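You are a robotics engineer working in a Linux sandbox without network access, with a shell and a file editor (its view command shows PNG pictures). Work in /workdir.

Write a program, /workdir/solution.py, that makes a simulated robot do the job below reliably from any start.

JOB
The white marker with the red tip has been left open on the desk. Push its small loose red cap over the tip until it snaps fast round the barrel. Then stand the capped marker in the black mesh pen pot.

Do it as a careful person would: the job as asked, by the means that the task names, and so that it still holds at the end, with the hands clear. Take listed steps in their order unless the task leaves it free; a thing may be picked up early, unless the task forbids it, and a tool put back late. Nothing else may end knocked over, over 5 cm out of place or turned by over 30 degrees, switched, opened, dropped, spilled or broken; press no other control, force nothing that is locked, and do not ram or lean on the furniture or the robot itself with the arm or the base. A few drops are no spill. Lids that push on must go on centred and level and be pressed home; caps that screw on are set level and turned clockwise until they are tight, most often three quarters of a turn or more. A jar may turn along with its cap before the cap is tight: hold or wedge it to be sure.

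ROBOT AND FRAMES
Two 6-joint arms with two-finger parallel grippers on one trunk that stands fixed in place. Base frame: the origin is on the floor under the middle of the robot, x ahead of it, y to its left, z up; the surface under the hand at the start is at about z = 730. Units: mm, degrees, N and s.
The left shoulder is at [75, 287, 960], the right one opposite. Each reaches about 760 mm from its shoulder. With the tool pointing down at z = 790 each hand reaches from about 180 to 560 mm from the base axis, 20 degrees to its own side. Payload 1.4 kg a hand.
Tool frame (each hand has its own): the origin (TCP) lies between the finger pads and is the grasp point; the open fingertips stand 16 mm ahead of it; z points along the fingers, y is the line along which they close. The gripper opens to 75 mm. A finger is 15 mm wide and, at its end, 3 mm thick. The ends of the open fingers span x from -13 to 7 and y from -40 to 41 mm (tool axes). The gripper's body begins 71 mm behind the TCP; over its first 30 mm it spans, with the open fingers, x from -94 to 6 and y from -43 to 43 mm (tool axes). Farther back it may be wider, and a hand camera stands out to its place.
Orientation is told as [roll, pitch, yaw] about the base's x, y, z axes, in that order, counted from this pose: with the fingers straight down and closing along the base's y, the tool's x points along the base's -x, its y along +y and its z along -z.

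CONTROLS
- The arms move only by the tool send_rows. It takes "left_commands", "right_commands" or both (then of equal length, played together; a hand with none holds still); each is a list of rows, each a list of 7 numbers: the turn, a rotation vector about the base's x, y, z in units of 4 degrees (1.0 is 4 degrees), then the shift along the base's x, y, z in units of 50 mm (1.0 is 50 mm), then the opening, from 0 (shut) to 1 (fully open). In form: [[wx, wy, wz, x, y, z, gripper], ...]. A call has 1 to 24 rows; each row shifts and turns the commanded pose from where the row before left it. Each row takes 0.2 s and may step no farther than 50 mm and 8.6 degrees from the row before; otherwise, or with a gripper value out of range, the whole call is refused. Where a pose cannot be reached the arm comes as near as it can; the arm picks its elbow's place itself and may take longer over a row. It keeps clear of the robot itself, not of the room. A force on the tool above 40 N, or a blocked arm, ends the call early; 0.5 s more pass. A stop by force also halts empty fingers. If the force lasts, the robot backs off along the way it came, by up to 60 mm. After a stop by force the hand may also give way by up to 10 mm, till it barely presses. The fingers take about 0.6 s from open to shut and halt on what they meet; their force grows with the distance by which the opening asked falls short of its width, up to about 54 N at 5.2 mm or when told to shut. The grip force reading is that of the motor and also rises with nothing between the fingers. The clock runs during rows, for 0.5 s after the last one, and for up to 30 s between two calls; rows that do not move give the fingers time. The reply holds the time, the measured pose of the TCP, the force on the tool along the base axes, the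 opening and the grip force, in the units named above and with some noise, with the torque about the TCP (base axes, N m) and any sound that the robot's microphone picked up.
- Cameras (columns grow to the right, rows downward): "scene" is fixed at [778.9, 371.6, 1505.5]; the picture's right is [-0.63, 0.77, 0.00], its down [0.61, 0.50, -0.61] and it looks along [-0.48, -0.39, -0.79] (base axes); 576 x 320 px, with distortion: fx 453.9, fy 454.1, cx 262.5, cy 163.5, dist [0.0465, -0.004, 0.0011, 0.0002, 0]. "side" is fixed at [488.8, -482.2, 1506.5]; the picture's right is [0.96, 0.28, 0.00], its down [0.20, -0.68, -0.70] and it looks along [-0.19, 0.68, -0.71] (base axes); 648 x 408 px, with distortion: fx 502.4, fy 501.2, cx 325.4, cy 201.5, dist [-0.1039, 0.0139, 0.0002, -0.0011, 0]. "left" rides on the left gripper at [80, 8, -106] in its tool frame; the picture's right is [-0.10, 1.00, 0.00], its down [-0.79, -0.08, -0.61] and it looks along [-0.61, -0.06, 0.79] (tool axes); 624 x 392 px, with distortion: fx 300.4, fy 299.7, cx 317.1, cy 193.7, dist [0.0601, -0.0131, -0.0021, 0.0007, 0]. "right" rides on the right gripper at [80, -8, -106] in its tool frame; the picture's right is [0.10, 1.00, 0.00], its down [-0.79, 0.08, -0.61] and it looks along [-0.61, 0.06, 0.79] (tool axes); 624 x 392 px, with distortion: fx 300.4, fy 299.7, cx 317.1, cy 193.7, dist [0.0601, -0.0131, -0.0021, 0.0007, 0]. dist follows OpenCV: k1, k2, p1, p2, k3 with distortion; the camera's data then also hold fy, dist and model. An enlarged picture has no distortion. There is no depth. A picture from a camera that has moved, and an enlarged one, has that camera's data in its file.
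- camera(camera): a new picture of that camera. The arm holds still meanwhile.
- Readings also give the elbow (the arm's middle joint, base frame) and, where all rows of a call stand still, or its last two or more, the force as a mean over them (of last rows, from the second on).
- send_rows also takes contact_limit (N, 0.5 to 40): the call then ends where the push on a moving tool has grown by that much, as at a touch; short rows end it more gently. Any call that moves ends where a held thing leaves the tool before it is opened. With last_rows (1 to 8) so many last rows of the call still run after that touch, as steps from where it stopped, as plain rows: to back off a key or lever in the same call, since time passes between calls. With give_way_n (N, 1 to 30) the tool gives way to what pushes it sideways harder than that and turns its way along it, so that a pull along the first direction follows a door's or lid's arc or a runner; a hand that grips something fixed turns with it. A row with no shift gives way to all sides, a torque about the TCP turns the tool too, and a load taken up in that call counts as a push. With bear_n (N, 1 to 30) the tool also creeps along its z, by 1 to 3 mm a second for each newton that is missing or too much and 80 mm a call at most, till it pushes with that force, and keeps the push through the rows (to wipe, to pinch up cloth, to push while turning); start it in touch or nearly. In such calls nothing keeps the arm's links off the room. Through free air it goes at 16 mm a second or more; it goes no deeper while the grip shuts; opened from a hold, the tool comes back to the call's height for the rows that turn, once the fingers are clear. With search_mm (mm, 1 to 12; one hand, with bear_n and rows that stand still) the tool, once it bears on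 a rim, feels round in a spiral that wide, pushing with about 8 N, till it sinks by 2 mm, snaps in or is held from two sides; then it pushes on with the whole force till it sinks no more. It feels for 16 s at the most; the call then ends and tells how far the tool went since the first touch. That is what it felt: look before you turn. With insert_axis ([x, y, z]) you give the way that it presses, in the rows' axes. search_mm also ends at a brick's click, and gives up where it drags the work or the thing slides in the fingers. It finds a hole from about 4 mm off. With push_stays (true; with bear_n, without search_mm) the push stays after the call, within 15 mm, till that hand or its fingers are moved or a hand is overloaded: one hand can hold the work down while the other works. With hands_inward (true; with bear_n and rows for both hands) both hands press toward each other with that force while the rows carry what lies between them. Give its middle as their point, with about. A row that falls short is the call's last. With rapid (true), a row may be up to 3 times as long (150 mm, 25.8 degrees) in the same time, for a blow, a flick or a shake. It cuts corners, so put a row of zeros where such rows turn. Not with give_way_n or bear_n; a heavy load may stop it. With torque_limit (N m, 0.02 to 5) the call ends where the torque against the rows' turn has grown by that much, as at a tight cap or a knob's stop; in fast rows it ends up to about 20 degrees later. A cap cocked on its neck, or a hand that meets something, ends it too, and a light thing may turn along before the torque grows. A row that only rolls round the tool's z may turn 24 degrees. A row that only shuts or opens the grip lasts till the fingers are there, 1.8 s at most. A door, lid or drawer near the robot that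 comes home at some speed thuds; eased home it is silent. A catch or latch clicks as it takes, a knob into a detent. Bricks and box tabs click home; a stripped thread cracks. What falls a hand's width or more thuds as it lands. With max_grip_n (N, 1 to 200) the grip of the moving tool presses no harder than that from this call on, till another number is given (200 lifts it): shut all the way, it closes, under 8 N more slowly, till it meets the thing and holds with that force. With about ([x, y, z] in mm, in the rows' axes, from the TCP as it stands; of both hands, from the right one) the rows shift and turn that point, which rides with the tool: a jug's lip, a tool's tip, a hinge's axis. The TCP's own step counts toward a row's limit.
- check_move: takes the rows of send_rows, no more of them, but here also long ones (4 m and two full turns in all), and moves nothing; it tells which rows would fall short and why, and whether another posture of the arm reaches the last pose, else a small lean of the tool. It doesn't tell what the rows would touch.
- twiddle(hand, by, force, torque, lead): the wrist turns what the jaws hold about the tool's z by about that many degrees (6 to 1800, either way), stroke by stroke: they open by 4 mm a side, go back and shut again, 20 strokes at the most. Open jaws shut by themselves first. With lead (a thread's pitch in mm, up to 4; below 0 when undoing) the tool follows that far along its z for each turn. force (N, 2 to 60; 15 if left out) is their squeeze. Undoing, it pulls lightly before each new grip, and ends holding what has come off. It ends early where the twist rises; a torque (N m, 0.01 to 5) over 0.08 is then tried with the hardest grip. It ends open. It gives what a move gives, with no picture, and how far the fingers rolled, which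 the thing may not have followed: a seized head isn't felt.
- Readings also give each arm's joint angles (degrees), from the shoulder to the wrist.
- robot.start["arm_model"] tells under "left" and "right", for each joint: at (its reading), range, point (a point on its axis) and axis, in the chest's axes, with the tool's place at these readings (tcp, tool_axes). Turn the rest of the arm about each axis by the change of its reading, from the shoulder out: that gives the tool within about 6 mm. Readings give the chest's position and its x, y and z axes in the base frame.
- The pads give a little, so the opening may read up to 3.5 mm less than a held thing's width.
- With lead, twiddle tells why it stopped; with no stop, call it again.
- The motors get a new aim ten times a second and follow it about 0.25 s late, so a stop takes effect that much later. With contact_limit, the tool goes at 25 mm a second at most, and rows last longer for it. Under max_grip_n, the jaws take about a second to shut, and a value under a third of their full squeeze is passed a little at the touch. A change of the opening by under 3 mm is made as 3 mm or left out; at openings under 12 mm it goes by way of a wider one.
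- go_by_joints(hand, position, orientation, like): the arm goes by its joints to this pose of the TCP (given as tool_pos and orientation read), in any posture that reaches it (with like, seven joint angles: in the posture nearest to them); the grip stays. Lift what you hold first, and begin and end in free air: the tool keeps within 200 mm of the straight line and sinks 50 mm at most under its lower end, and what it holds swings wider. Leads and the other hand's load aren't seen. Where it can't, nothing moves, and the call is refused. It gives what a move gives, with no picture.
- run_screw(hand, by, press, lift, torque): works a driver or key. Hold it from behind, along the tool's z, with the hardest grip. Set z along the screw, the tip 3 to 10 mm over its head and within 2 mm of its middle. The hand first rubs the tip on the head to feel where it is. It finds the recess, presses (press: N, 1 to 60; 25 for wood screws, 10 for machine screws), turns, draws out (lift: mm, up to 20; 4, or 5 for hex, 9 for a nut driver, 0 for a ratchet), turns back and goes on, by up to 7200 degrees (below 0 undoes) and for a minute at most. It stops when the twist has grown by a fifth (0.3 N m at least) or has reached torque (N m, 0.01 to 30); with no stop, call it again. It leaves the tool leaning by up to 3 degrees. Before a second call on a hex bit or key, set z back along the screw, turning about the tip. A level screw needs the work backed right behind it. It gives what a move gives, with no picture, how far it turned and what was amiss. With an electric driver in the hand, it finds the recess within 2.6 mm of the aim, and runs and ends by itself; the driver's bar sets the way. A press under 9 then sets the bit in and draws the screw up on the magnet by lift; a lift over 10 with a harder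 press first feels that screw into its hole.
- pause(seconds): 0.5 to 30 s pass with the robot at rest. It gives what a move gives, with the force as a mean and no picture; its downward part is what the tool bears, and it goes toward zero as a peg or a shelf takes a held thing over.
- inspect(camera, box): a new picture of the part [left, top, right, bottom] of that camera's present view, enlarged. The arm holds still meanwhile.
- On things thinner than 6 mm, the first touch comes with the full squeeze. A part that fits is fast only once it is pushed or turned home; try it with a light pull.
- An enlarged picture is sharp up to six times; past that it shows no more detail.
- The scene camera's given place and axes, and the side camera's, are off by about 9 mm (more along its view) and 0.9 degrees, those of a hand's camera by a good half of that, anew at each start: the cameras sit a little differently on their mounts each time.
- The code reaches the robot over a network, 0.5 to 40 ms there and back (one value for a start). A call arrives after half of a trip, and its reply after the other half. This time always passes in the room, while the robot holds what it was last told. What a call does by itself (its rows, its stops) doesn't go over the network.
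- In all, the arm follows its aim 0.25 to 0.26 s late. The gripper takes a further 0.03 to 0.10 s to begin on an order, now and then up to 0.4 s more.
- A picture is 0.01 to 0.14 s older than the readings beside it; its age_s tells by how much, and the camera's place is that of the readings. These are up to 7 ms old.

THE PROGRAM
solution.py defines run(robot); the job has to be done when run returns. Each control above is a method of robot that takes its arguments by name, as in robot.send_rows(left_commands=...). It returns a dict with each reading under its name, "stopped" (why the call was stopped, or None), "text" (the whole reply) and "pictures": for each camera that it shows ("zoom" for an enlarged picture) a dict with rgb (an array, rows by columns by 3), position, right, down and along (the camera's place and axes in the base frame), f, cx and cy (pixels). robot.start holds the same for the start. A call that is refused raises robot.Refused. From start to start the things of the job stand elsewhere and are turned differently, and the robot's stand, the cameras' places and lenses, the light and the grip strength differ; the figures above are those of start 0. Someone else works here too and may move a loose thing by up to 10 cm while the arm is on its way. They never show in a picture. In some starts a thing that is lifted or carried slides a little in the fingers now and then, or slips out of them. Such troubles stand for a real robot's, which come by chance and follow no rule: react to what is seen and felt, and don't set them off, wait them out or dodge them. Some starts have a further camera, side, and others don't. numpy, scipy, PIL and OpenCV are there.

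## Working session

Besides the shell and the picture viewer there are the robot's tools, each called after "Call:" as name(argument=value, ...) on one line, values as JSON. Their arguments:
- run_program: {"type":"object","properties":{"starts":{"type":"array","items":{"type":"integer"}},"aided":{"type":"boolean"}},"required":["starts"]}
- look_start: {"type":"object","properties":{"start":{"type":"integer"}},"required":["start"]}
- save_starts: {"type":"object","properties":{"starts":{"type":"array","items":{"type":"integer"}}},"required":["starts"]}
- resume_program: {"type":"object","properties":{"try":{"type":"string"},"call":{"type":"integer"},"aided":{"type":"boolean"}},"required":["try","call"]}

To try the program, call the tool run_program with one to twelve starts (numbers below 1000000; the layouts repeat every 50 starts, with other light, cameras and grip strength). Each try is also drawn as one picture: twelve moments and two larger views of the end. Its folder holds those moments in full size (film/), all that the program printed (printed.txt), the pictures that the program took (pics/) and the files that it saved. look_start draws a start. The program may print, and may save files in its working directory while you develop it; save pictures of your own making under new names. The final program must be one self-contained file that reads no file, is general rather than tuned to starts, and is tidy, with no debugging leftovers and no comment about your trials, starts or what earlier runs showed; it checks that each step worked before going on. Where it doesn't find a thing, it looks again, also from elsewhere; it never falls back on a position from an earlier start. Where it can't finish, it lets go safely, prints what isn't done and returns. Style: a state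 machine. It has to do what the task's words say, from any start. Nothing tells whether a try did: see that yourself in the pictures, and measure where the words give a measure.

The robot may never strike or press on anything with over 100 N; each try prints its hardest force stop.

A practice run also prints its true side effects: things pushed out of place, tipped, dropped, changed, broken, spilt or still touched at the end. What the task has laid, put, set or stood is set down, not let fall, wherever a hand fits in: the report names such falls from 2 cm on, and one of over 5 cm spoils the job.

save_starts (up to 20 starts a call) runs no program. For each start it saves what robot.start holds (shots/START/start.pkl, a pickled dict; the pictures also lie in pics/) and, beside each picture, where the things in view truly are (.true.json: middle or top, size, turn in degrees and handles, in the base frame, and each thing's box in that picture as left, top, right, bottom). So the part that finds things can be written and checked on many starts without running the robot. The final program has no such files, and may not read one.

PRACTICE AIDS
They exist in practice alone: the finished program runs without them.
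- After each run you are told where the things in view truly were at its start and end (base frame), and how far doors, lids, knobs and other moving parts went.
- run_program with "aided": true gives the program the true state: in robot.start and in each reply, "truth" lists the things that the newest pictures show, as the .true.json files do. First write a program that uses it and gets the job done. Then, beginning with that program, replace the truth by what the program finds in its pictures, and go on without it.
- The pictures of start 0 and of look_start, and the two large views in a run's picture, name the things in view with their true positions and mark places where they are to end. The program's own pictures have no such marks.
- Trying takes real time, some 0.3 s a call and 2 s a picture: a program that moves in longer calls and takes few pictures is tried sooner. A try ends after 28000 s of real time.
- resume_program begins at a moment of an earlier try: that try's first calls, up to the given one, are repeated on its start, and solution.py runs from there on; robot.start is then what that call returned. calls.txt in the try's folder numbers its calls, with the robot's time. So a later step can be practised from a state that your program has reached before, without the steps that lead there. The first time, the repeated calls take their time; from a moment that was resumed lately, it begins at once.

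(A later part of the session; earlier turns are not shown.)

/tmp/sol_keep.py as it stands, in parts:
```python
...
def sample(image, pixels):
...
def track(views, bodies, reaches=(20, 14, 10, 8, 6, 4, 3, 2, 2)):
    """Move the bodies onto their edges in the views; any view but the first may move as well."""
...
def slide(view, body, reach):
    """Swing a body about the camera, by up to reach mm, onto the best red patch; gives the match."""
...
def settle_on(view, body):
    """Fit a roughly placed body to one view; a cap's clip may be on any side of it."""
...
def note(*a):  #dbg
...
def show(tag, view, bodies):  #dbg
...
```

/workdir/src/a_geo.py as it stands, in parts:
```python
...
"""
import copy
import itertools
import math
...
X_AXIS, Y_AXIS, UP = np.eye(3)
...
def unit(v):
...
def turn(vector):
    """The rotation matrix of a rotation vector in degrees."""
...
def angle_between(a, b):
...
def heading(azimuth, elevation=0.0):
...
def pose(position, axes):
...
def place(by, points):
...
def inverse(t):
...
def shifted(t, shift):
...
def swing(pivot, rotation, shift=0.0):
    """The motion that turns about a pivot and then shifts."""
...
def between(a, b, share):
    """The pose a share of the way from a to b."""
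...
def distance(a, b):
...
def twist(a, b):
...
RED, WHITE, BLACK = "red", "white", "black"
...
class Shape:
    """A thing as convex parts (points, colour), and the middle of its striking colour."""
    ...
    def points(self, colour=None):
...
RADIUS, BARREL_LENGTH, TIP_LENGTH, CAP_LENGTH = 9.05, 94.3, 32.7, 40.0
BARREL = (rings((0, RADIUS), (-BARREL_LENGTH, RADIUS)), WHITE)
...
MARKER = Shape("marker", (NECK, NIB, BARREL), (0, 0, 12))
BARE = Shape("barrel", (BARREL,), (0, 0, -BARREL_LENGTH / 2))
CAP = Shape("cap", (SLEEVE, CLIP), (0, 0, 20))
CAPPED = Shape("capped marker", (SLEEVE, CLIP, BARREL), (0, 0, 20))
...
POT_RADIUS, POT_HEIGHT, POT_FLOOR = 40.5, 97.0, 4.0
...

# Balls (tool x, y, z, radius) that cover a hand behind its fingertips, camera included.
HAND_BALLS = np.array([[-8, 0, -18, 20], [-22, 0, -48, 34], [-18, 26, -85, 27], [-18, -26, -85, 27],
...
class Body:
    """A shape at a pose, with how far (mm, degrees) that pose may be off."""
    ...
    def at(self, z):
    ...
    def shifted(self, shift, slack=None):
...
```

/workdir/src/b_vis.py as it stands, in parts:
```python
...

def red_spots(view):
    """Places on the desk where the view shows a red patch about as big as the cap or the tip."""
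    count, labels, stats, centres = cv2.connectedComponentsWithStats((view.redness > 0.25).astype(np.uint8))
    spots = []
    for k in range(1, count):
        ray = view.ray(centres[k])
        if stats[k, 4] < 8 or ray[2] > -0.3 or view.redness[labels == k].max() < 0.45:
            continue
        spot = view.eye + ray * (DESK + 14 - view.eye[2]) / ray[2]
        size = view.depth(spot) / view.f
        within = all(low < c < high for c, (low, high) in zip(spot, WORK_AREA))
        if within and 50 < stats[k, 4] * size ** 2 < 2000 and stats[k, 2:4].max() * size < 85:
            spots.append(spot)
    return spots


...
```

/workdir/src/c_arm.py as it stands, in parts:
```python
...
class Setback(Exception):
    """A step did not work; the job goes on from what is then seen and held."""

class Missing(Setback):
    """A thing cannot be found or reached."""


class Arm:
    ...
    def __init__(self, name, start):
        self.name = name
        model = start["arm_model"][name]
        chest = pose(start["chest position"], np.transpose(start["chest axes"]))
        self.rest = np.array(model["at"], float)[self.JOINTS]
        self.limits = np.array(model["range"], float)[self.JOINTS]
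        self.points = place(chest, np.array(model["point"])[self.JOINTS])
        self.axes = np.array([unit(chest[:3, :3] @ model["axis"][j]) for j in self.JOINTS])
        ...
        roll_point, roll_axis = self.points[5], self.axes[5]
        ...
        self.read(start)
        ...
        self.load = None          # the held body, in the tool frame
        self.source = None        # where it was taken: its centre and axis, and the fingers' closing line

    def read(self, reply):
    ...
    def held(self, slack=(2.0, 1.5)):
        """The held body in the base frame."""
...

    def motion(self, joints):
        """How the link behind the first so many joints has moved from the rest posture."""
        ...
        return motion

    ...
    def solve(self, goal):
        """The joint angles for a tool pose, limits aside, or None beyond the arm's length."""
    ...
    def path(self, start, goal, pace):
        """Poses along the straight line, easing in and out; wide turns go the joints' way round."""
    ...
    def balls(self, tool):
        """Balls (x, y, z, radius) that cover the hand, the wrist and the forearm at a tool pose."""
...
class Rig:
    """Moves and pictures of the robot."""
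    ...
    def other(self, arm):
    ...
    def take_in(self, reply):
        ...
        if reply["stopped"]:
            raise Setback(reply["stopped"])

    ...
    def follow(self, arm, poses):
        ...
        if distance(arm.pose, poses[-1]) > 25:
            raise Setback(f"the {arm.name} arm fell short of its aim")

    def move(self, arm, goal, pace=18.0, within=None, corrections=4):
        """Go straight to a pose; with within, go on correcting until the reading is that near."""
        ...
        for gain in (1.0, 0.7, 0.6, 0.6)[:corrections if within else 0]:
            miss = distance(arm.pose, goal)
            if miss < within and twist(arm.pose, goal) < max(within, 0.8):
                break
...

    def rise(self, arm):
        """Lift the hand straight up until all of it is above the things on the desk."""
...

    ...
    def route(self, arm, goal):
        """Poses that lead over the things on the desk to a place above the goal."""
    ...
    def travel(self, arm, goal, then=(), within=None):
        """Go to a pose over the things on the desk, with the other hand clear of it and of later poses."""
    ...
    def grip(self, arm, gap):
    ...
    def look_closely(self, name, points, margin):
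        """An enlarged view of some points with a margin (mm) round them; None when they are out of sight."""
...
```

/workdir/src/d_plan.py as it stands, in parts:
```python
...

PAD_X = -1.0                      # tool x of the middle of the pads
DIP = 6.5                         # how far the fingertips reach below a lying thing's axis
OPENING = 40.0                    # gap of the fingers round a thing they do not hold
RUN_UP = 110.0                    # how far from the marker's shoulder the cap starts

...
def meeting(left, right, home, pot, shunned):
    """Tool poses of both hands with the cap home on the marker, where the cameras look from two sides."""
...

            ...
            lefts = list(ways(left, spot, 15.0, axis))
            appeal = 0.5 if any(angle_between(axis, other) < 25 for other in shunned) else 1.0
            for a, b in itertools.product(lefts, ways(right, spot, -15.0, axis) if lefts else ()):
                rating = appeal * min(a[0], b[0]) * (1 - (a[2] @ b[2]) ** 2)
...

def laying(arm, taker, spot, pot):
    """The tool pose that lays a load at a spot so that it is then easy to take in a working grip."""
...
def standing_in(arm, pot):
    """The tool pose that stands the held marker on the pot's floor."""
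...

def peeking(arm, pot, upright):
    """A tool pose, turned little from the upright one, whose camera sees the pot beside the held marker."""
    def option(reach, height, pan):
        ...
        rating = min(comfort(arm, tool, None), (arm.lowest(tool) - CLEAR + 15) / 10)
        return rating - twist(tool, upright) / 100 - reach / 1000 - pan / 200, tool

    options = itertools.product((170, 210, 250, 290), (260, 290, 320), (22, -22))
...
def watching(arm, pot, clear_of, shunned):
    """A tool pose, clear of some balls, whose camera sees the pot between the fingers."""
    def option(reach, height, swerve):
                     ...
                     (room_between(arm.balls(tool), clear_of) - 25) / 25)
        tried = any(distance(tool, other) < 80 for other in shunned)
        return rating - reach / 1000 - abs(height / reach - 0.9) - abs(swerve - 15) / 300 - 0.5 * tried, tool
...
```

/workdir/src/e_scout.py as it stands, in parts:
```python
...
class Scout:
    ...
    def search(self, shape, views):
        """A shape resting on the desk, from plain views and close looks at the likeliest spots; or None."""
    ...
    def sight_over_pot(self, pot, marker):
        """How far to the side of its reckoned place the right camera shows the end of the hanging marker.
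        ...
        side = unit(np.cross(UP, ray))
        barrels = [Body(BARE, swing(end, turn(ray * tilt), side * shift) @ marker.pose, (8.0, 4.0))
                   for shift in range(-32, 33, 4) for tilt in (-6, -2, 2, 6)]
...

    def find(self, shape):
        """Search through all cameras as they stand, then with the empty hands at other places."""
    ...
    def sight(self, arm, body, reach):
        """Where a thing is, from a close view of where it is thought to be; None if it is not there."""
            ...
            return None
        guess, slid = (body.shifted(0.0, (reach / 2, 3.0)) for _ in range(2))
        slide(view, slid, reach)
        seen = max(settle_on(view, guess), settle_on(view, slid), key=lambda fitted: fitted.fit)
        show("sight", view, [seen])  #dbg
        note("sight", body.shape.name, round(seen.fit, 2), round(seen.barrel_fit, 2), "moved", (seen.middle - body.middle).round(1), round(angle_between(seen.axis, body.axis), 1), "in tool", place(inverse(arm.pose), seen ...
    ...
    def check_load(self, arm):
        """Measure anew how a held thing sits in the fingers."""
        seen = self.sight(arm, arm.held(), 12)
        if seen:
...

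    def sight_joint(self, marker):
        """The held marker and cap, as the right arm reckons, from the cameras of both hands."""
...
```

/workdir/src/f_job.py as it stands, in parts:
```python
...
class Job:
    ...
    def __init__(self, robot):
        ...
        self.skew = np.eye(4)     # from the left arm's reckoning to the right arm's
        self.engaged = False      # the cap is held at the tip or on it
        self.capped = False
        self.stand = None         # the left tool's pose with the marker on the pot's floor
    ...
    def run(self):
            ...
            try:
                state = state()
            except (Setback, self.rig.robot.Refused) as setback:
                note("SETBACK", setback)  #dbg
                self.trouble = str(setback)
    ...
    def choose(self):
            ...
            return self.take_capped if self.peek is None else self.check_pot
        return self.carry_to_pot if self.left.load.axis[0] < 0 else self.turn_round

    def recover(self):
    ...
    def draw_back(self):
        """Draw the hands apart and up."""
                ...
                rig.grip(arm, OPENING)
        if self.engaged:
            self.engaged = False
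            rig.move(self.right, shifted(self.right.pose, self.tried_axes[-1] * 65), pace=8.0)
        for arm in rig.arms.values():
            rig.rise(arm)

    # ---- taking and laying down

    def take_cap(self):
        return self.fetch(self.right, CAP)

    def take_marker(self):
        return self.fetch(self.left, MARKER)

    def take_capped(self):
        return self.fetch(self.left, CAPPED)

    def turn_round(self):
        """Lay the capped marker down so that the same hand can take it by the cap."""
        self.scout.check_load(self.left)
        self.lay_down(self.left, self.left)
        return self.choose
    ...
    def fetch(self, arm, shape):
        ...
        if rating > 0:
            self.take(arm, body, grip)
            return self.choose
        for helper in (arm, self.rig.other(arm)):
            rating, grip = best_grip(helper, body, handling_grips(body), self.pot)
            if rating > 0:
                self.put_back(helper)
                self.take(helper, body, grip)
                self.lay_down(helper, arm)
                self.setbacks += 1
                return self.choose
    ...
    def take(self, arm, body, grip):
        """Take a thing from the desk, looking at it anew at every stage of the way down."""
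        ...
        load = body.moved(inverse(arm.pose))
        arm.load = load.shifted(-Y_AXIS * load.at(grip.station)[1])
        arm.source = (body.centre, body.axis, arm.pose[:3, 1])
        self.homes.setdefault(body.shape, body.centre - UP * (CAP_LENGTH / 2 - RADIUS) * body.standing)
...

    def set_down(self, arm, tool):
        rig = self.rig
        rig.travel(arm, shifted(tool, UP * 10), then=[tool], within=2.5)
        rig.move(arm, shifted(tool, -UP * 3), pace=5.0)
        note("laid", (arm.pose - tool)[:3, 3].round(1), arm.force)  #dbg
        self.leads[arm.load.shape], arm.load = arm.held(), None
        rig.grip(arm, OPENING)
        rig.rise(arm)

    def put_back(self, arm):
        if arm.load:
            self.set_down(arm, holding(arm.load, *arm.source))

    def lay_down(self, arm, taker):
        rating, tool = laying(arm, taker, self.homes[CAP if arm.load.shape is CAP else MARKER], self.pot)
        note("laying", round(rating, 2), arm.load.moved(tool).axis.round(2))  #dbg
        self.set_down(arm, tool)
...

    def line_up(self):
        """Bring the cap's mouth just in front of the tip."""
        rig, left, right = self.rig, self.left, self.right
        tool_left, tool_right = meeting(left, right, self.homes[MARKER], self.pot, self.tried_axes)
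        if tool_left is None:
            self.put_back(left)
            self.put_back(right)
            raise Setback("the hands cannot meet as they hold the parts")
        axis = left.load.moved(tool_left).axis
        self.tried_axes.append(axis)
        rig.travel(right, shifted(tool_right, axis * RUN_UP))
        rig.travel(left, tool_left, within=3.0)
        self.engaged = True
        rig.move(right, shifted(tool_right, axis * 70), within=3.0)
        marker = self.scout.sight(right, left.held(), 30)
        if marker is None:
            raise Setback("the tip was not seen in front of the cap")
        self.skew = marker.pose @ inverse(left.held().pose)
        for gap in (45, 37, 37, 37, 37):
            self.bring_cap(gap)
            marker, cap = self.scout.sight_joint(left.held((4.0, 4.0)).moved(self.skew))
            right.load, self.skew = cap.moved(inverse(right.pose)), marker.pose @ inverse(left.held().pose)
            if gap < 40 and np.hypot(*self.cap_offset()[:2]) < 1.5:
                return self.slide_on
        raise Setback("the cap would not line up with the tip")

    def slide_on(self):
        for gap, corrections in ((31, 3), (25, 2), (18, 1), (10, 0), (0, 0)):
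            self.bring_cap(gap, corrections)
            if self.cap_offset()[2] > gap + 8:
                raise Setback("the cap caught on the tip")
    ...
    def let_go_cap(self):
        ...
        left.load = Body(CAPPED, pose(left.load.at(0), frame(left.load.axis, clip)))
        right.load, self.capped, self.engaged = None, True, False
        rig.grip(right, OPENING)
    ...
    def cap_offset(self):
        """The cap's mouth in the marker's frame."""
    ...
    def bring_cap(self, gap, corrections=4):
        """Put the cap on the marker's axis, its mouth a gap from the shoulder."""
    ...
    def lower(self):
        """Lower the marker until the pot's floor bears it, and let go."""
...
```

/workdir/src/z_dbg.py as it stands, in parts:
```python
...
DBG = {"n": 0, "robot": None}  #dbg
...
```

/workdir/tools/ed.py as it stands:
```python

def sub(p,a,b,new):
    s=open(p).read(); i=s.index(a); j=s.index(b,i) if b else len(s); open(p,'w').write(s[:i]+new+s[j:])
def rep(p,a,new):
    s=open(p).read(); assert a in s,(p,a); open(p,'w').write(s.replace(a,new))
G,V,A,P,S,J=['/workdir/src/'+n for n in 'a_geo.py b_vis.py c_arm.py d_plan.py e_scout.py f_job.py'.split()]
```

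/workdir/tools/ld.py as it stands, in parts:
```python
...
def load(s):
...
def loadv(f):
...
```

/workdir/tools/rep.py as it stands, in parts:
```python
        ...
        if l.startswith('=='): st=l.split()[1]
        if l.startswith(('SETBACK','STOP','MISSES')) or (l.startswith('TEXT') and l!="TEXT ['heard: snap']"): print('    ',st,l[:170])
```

View /workdir/viz/m.png

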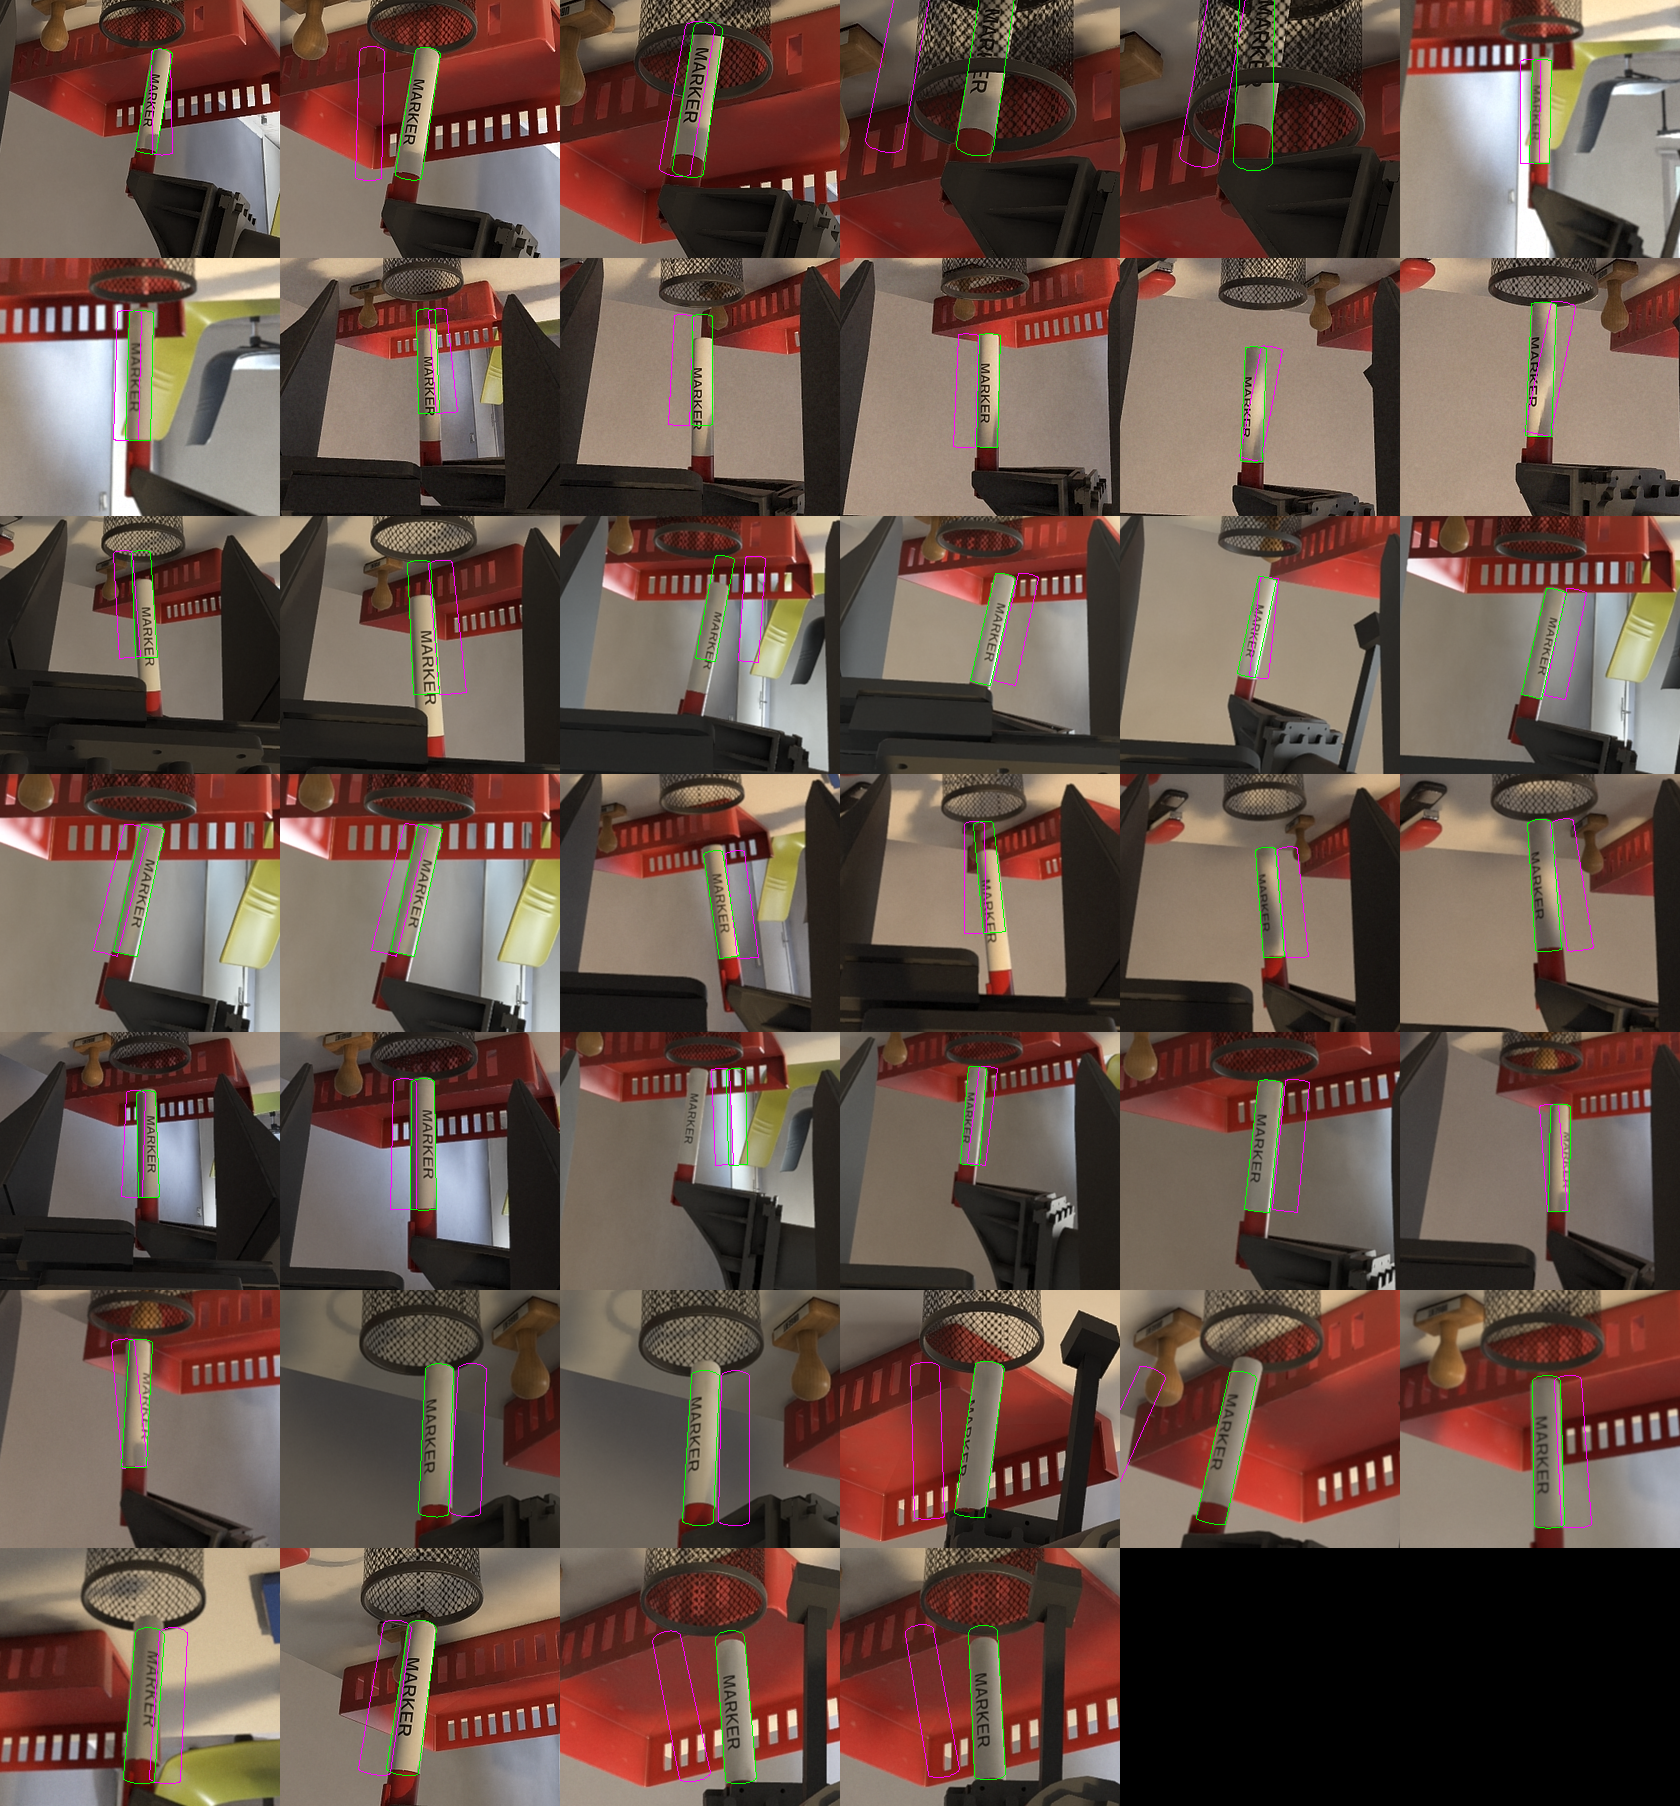

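```bash
cd /workdir && cp -r src src_021 && cat > /tmp/e1.py <<'EOF'
exec(open('/workdir/tools/ed.py').read())
rep(G,'BARE = Shape("barrel", (BARREL,), (0, 0, -BARREL_LENGTH / 2))\n','')
rep(G,'import copy\n','import contextlib\nimport copy\n')
rep(V,'def red_spots(view):','''def settle_held(view, held, tool):
    """Fit a held body to its hand's view; it may have slid, or swivelled about the pads."""
    def merit(angle):
        return fitted[angle].fit + 0.3 * fitted[angle].barrel_fit - abs(angle) / 400

    still = held.shifted(0.0)
    track([view], [still], (6, 4, 3, 2, 2))
    if still.fit > 0.85:
        return still
    fitted = {angle: held.moved(swing(place(tool, PAD), turn(tool[:3, 1] * angle)), (5.0, 6.0))
              for angle in range(-84, 85, 12)}
    for body in fitted.values():
        slide(view, body, 14)
        track([view], [body], (12, 10, 8, 6, 4, 3, 2, 2))
    moved = settle_on(view, fitted[max(fitted, key=merit)])
    return moved if moved.fit > still.fit + 0.12 else still


def barrel_match(view, marker):
    """How well a view shows a plain strip between two edges where a marker's barrel would be."""
    side = unit(np.cross(marker.axis, marker.centre - view.eye))
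    lanes = np.outer([-RADIUS - 1.5, -RADIUS + 1.5, RADIUS - 1.5, RADIUS + 1.5], side)
    pixels = view.pixels(np.linspace(marker.at(-82), marker.at(-12), 24)[:, None] + lanes)
    colour = np.log(np.stack([sample(view.rgb[..., c], pixels) for c in range(3)], -1) + 20)
    inner, outer = colour[:, 1:3], colour[:, ::3]
    edged = np.clip(np.linalg.norm(outer - inner, axis=2) / 0.2, 0, 1)
    plain = np.clip(1.3 - np.linalg.norm(inner - np.median(inner, 0), axis=2) / 0.3, 0, 1)
    return math.sqrt((edged * plain * (sample(view.redness, pixels[:, 1:3]) < 0.25)).mean(0).prod())


def red_spots(view):''')
rep(G,"# Balls (tool x, y, z, radius)","PAD = np.array([-1.0, 0.0, 7.0])  # where the pads meet a round thing, in the tool frame\n\n# Balls (tool x, y, z, radius)")
rep(P,"PAD_X = -1.0                      # tool x of the middle of the pads\n","")
rep(P,"PAD_X","PAD[0]")
sub(S,"        barrels = [Body(BARE","    def find(",'''        matches = {(shift, tilt): barrel_match(view, marker.moved(swing(end, turn(ray * tilt), side * shift)))
                   for shift in range(-36, 37) for tilt in np.arange(-9, 10, 1.5)}
        (shift, tilt), match = max(matches.items(), key=lambda entry: entry[1] - abs(entry[0][0]) / 250)
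        show("over", view, [seen, marker.moved(swing(end, turn(ray * tilt), side * shift))])  #dbg
        note("over", round(match, 2), shift, tilt, (side * shift).round(1))  #dbg
        return side * shift * (match > 0.55)

''')
sub(S,"        guess, slid = (body","        show(\"sight\"",'''        candidates = [body.shifted(0.0, (reach / 2, 3.0))]
        for room in (reach / 4, reach / 2, reach):
            slid = candidates[0].shifted(0.0)
            slide(view, slid, room)
            if all(distance(slid.pose, other.pose) > 1 for other in candidates):
                candidates.append(slid)
        seen = max((settle_on(view, guess) for guess in candidates), key=lambda b: b.fit + 0.3 * b.barrel_fit)
''')
sub(S,"        seen = self.sight(arm, arm.held(), 12)","    def sight_joint",'''        held = arm.held()
        view = self.rig.look_closely(arm.name, place(held.pose, held.shape.points(RED)), 25)
        seen = settle_held(view, held, arm.pose)
        show("held", view, [seen])  #dbg
        note("held", held.shape.name, round(seen.fit, 2), round(seen.barrel_fit, 2), "moved", ((seen.middle - held.middle) @ arm.pose[:3, :3]).round(1), round(angle_between(seen.axis, held.axis), 1), "in tool", place(inverse(arm.pose), seen.pose[:3, 3]).round(1), (arm.pose[:3, :3].T @ seen.axis).round(2))  #dbg
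        if seen.fit > 0.6:
            arm.load = seen.moved(inverse(arm.pose))

''')
# arms
rep(A,'''class Missing(Setback):''','''class Blocked(Setback):
    """A hand did not get to where it was sent."""


class Missing(Setback):''')
rep(A,'raise Setback(f"the {arm.name} arm fell short of its aim")','raise Blocked(f"the {arm.name} arm fell short of its aim")')
rep(A,'            raise Setback(reply["stopped"])','            raise Blocked(reply["stopped"])')
sub(A,"            miss = distance(arm.pose, goal)\n","    def rise(",'''            before, miss = arm.pose, distance(arm.pose, goal)
            if miss < within and twist(arm.pose, goal) < max(within, 0.8):
                break
            self.follow(arm, arm.path(arm.pose, between(arm.pose, goal, gain), pace))
            misses.append(round(distance(arm.pose, goal), 1))  #dbg
            if misses[-1] > 8: note("MISSES", misses, arm.joints, arm.force)  #dbg
            if miss > 10 and distance(arm.pose, before) < 0.25 * gain * miss:
                raise Blocked(f"something holds the {arm.name} hand up")

''')
rep(A,'''        self.source = None        # where it was taken: its centre and axis, and the fingers' closing line
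''','''        self.taken = None         # the same, as it was first taken
        self.source = None        # where it was taken: its centre and axis, and the fingers' closing line
''')
rep(A,'''    def motion(self, joints):''','''    def has_slid(self):
        """Whether the held body has moved far in the fingers since it was taken."""
        pad_now, pad_then = (place(inverse(body.pose), PAD) for body in (self.load, self.taken))
        return angle_between(self.load.axis, self.taken.axis) > 15 or abs(pad_now[2] - pad_then[2]) > 7 \\
            or np.hypot(*pad_now[:2]) > 8

    def motion(self, joints):''')
rep(P,"            appeal = 0.5 if any(angle_between(axis, other) < 25 for other in shunned) else 1.0\n",
      "            appeal = 0.4 ** sum(angle_between(axis, other) < 25 for other in shunned)\n")
EOF
python3 /tmp/e1.py && cat > tools/t16.py <<'EOF'
exec(open('/workdir/tools/ld.py').read())
import re
r=load(0); rig=Rig(r); rng=np.random.default_rng(0)
cases=[]
for d in sorted(glob.glob('/workdir/runs/0[12][178]_start*')):
    if not os.path.exists(d+'/log.txt') or d.split('/')[-1][:3] not in('017','018','021'): continue
    fs=sorted(glob.glob(d+'/v*_sight.pkl')); L=open(d+'/log.txt').read().splitlines(); k=-1
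    if sum(l.startswith('sight') for l in L)!=len(fs): continue
    for i,l in enumerate(L):
        if l.startswith('sight'):
            k+=1
            if L[i-1].startswith(('gap','== turn_round')): cases.append((fs[k],l))
print(len(cases))
ims=[];T=0
for f,l in cases:
    v,bs=loadv(f); b=bs[0]; arm=rig.right if b.shape is CAP else rig.left
    tool=v.camera@inverse(arm.nominal_camera)
    m=re.search(r'in tool \[(.*?)\]',l); p=np.array([float(x) for x in m.group(1).split()]); tool[:3,3]=b.at(0)-tool[:3,:3]@p
    out=[]
    for trial in range(3):
        ang=0 if trial==0 else rng.uniform(-60,60); sh=np.zeros(3) if trial==0 else tool[:3,:3]@(rng.uniform(-1,1,3)*(8,0,5))
        g=b.moved(swing(place(tool,PAD),turn(tool[:3,1]*ang),sh),(2.0,1.5))
        t=time.time(); s=settle_held(v,g,tool); T=max(T,time.time()-t)
        out.append((round(s.fit,2),round(np.linalg.norm(s.middle-b.middle),1),round(angle_between(s.axis,b.axis))))
    if any(o[1]>3.5 or o[2]>6 or o[0]<0.65 for o in out): print(f[-30:],b.shape.name,round(b.fit,2),out)
print(T)
EOF
python3 tools/t16.py
```

```text
84
runs/017_start2/v021_sight.pkl capped marker 0.7 [(0.99, 4.1, 9), (0.98, 4.1, 9), (0.97, 4.1, 9)]
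runs/017_start5/v025_sight.pkl capped marker 0.62 [(0.97, 6.2, 12), (0.97, 6.2, 12), (0.97, 6.2, 12)]
runs/017_start6/v015_sight.pkl marker 0.93 [(0.93, 0.1, 0), (0.99, 1.8, 5), (0.98, 3.7, 7)]
runs/017_start7/v008_sight.pkl cap 0.55 [(0.57, 0.0, 0), (0.51, 1.3, 3), (0.57, 7.5, 25)]
uns/018_start11/v009_sight.pkl cap 0.79 [(0.78, 0.0, 0), (0.78, 0.1, 0), (0.62, 14.6, 17)]
uns/018_start11/v014_sight.pkl marker 0.91 [(0.91, 0.0, 0), (0.95, 1.2, 5), (0.96, 1.5, 7)]
uns/018_start12/v008_sight.pkl cap 0.76 [(0.76, 0.0, 0), (0.77, 1.5, 3), (0.56, 4.4, 14)]
uns/021_start10/v014_sight.pkl marker 0.34 [(1.0, 7.3, 33), (1.0, 7.3, 33), (1.0, 7.0, 32)]
uns/021_start13/v013_sight.pkl marker 0.89 [(0.89, 0.1, 0), (1.0, 1.9, 7), (0.99, 2.6, 9)]
uns/021_start13/v025_sight.pkl capped marker 0.97 [(0.95, 0.0, 0), (0.97, 0.0, 0), (0.85, 4.0, 2)]
uns/021_start15/v008_sight.pkl cap 0.71 [(0.69, 0.1, 0), (0.61, 5.6, 24), (0.61, 7.5, 22)]
uns/021_start15/v014_sight.pkl marker 0.93 [(0.93, 0.0, 0), (0.95, 1.5, 6), (0.86, 0.3, 7)]
uns/021_start15/v020_sight.pkl capped marker 0.96 [(0.96, 0.0, 0), (0.98, 0.3, 1), (0.92, 0.6, 7)]
uns/021_start16/v013_sight.pkl marker 0.91 [(0.9, 0.1, 0), (0.94, 1.2, 5), (0.91, 3.5, 9)]
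uns/021_start19/v009_sight.pkl cap 0.72 [(0.72, 0.1, 0), (0.59, 5.2, 23), (0.72, 0.2, 1)]
uns/021_start19/v017_sight.pkl marker 0.89 [(0.89, 0.1, 0), (0.95, 1.4, 6), (0.97, 2.3, 9)]
0.49921131134033203
```

```bash
cd /workdir && cat > /tmp/e2.py <<'EOF'
exec(open('/workdir/tools/ed.py').read())
rep(J,"        self.engaged = False      # the cap is held at the tip or on it\n","        self.engaged = None       # the marker's axis, while the cap is held at the tip or on it\n")
rep(J,"        return self.carry_to_pot if self.left.load.axis[0] < 0 else self.turn_round\n",
      "        by_the_cap = place(inverse(self.left.load.pose), PAD)[2] > 5\n        return self.carry_to_pot if by_the_cap else self.turn_round\n")
rep(J,'''        if self.engaged:
            self.engaged = False
            rig.move(self.right, shifted(self.right.pose, self.tried_axes[-1] * 65), pace=8.0)
''','''        if self.engaged is not None:
            axis, self.engaged = self.engaged, None
            rig.move(self.right, shifted(self.right.pose, axis * 65), pace=8.0)
''')
rep(J,"        arm.load = load.shifted(-Y_AXIS * load.at(grip.station)[1])\n","        arm.load = arm.taken = load.shifted(-Y_AXIS * load.at(grip.station)[1])\n")
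sub(J,"    def set_down(","    def put_back(",'''    def set_down(self, arm, tool):
        """Lower a load until the desk bears it, and let go."""
        rig = self.rig
        tool = clear_of_desk(arm.load, tool)
        rig.travel(arm, shifted(tool, UP * 55), then=[tool])
        with contextlib.suppress(Blocked):
            rig.move(arm, shifted(tool, UP * 10), within=2.5)
            rig.move(arm, shifted(tool, -UP * 3), pace=5.0)
        note("laid", (arm.pose - tool)[:3, 3].round(1), arm.force)  #dbg
        self.leads[arm.load.shape], arm.load = arm.held(), None
        rig.grip(arm, OPENING)
        rig.rise(arm)

''')
rep(P,"def laying(arm",'''def clear_of_desk(load, tool):
    """A tool pose for setting down, leaning no farther than the desk leaves room for the hand."""
    excess = angle_between(tool[:3, 2], -UP) - MOST_LEAN
    if excess <= 0:
        return tool
    eased = swing(tool[:3, 3], turn(unit(np.cross(tool[:3, 2], -UP)) * excess)) @ tool
    before, after = (place(t @ load.pose, load.shape.points())[:, 2].min() for t in (tool, eased))
    return shifted(eased, UP * (before - after))


def laying(arm''')
rep(P,"RUN_UP = 110.0 ","MOST_LEAN = 38.0                  # of the fingers, with their tips at the desk\nRUN_UP = 110.0 ")
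sub(J,"    def line_up(self):","    def slide_on(self):",'''    def line_up(self):
        """Bring the cap's mouth just in front of the tip."""
        rig, left, right = self.rig, self.left, self.right
        tool_left, tool_right = meeting(left, right, self.homes[MARKER], self.pot, self.tried_axes)
        if tool_left is None or len(self.tried_axes) == 3:
            self.tried_axes = []
            self.put_back(left)
            self.put_back(right)
            raise Setback("the parts would not go together as the hands held them")
        axis = left.load.moved(tool_left).axis
        self.tried_axes.append(axis)
        rig.travel(right, shifted(tool_right, axis * RUN_UP))
        rig.travel(left, tool_left, within=5.0)
        self.check_grip(left)
        self.engaged = axis
        rig.move(right, shifted(tool_right, axis * 70), within=4.0)
        self.check_grip(right)
        marker = self.scout.sight(right, left.held(), 30)
        if marker is None:
            raise Setback("the tip was not seen in front of the cap")
        self.skew = marker.pose @ inverse(left.held().pose)
        for gap, tolerance in ((45, 0.0), (37, 1.5), (37, 1.8), (37, 2.2), (37, 2.6), (37, 3.0)):
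            self.bring_cap(gap)
            marker, cap = self.scout.sight_joint(left.held((4.0, 4.0)).moved(self.skew))
            right.load, self.skew = cap.moved(inverse(right.pose)), marker.pose @ inverse(left.held().pose)
            if np.hypot(*self.cap_offset()[:2]) < tolerance:
                return self.slide_on
        raise Setback("the cap would not line up with the tip")

''')
rep(J,'''        rig.rise(arm)
        self.scout.check_load(arm)

''','''        rig.rise(arm)
        self.scout.check_load(arm)

    def check_grip(self, arm):
        """Measure a held part anew; if it has slid far in the fingers, put it back to be taken again."""
        self.scout.check_load(arm)
        if arm.has_slid():
            name = arm.load.shape.name
            self.draw_back()
            self.put_back(arm)
            raise Setback(f"the {name} slid in the fingers")

''')
rep(J,'''            self.take(arm, body, grip)
            return self.choose
''','''            self.take(arm, body, grip)
            if shape is not CAPPED:
                self.check_grip(arm)
            return self.choose
''')
rep(J,'''                self.take(helper, body, grip)
                self.lay_down(helper, arm)
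''','''                self.take(helper, body, grip)
                self.lay_down(helper, arm)
''')
rep(J,'''        rig.rise(arm)
        self.scout.check_load(arm)

    def check_grip''','''        rig.rise(arm)

    def check_grip''')
rep(J,'''        self.scout.check_load(self.left)
        self.lay_down(self.left, self.left)''','''        self.lay_down(self.left, self.left)''')
rep(J,'''    def lay_down(self, arm, taker):
        rating, tool = laying(''','''    def lay_down(self, arm, taker):
        self.scout.check_load(arm)
        rating, tool = laying(''')
rep(J,"right.load, self.capped, self.engaged = None, True, False","right.load, self.capped, self.engaged = None, True, None")
EOF
python3 /tmp/e2.py; sed -n '/def carry_to_pot/,/def lower/p' src/f_job.py
```

```text
    def carry_to_pot(self):
        """Hold the marker upright over the pot.

        The left camera measures the pot on the way but cannot see it from there, so the right
        camera watches that the pot stays where it is.
        """
        rig, scout, left, right = self.rig, self.scout, self.left, self.right
        above = UP * (POT_HEIGHT + 18)
        stand = standing_in(left, self.pot)
        self.peek = peeking(left, self.pot, stand)
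        swept = np.vstack([left.balls(p) for p in (*rig.route(left, self.peek), shifted(stand, above), stand)])
        self.tried_lookouts.append(watching(right, self.pot, swept, self.tried_lookouts))
        right.opening = 1.0
        rig.travel(right, self.tried_lookouts[-1])
        rig.travel(left, self.peek)
        watched = scout.sight_pot("right", self.pot)
        pot = watched and scout.sight_pot("left", self.pot)
        if pot is None:
            self.pot = None
            raise Setback("the pot is no longer where it was seen")
        self.pot = np.append(pot.at(0)[:2], DESK)
        scout.check_load(left)
        self.stand = standing_in(left, pot.at(POT_HEIGHT) - UP * POT_HEIGHT)
        note("standing", left.solve(self.stand).round(), left.load.moved(self.stand).axis.round(2), "peek", left.joints.round(), round(twist(self.peek, self.stand)))  #dbg
        rig.travel(left, shifted(self.stand, above + UP * 10))
        skew = watched.at(POT_HEIGHT) - pot.at(POT_HEIGHT)
        for _ in range(4):
            rig.move(left, shifted(self.stand, above), pace=10.0, within=2.5)
            offset = scout.sight_over_pot(watched, left.held().shifted(skew))
            if "truth" in rig.robot.start: note("TRUE", [(t["name"], t["centre"], t.get("tilt")) for t in rig.robot.camera(camera="right")["truth"] if t["name"] in ("marker", "marker cap", "pen pot")])  #dbg
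            self.stand, skew = shifted(self.stand, -offset), skew + offset
            if np.linalg.norm(offset) < 8:
                return self.lower
        raise Setback("the marker would not line up with the pot")

    def lower(self):
```

```bash
cd /workdir && cat > /tmp/e3.py <<'EOF'
exec(open('/workdir/tools/ed.py').read())
sub(J,"        stand = standing_in(left, self.pot)\n","        right.opening = 1.0",'''        scout.check_load(left)
        stand = standing_in(left, self.pot)
        self.peek = peeking(left, self.pot, stand, self.tried_lookouts)
        swept = np.vstack([left.balls(p) for p in (*rig.route(left, self.peek), shifted(stand, above), stand)])
        watch = watching(right, self.pot, swept, self.tried_lookouts)
        self.tried_lookouts += [self.peek, watch]
''')
rep(J,"rig.travel(right, self.tried_lookouts[-1])","rig.travel(right, watch)")
sub(J,"        scout.check_load(left)\n        self.stand = standing_in(left, pot.at","    def lower(",'''        foot, skew = pot.at(POT_HEIGHT) - UP * POT_HEIGHT, watched.at(POT_HEIGHT) - pot.at(POT_HEIGHT)
        rig.travel(left, shifted(standing_in(left, foot), above + UP * 10))
        for _ in range(4):
            scout.check_load(left)
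            stand = standing_in(left, foot)
            note("standing", left.solve(stand).round(), left.load.moved(stand).axis.round(2))  #dbg
            rig.move(left, shifted(stand, above), pace=10.0, within=2.5)
            offset = scout.sight_over_pot(watched, left.held().shifted(skew))
            if "truth" in rig.robot.start: note("TRUE", [(t["name"], t["centre"], t.get("tilt")) for t in rig.robot.camera(camera="right")["truth"] if t["name"] in ("marker", "marker cap", "pen pot")])  #dbg
            self.stand, foot, skew = shifted(stand, -offset), foot - offset, skew + offset
            if np.linalg.norm(offset) < 8:
                return self.lower
        raise Setback("the marker would not line up with the pot")

''')
rep(P,"def peeking(arm, pot, upright):","def peeking(arm, pot, upright, shunned):")
rep(P,"        return rating - twist(tool, upright) / 100 - reach / 1000 - pan / 200, tool\n",
      "        tried = sum(distance(tool, other) < 50 for other in shunned)\n        return rating - twist(tool, upright) / 100 - reach / 1000 - pan / 200 - 0.3 * tried, tool\n")
rep(P,"tried = any(distance(tool, other) < 80 for other in shunned)","tried = sum(distance(tool, other) < 80 for other in shunned)")
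rep(J,'''            try:
                state = state()
''','''            try:
                fault(self, state.__name__)  #dbg
                state = state()
''')
open('/workdir/src/z_dbg.py','a').write('''def fault(job, name):  #dbg
    DBG[name] = DBG.get(name, 0) + 1  #dbg
    what = FAULTS.get((name, DBG[name]))  #dbg
    if what: note("FAULT", what)  #dbg
    if what in ("left", "right"):  #dbg
        arm = job.rig.arms[what]  #dbg
        job.rig.robot.send_rows(**{what + "_commands": [[0, 0, 0, 0, 0, 0, 0.45]] * 2})  #dbg
        job.rig.grip(arm, 0)  #dbg
    if what == "pot": job.pot = job.pot + heading(job.pot[0] * 37) * 90  #dbg
FAULTS = {}  #dbg
''')
EOF
python3 /tmp/e3.py; cat build.py
```

```text
import sys,glob,re
final='final' in sys.argv
out=''
for f in sorted(glob.glob('/workdir/src/*.py')): out+=open(f).read().rstrip('\n')+'\n\n\n'
if final:
    out=''.join(l for l in out.splitlines(True) if not l.rstrip().endswith('#dbg'))
    out=re.sub(r'\n{4,}','\n\n\n',out)
out=out.rstrip('\n')+'\n'
compile(out,'solution.py','exec')
open('/workdir/solution.py','w').write(out); print(len(out.splitlines()),'lines')
```

```bash
cd /workdir && python3 - <<'EOF'
s=open('build.py').read()
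s=s.replace("if final:\n","if len(sys.argv)>1 and not final: out=out.replace('FAULTS = {}','FAULTS = '+sys.argv[1])\nif final:\n")
open('build.py','w').write(s)
s=open('tools/rep.py').read()
s=s.replace("l.startswith(('SETBACK','STOP','MISSES'))","l.startswith(('SETBACK','STOP','MISSES','FAULT')) or (l.startswith('held') and (float(re.search(r'\\] ([\\d.]+) in',l).group(1))>7 or float(re.search(r'held \\D+ ([\\d.]+)',l).group(1))<0.65))")
s=s.replace("T or ''","T or '','over',*[l.split()[1]+'/'+l.split()[2] for l in L if l.startswith('over')],'|'")
open('tools/rep.py','w').write(s)
EOF
python3 build.py "{('take_marker',1):'right'}"
```

```text
1613 lines
```

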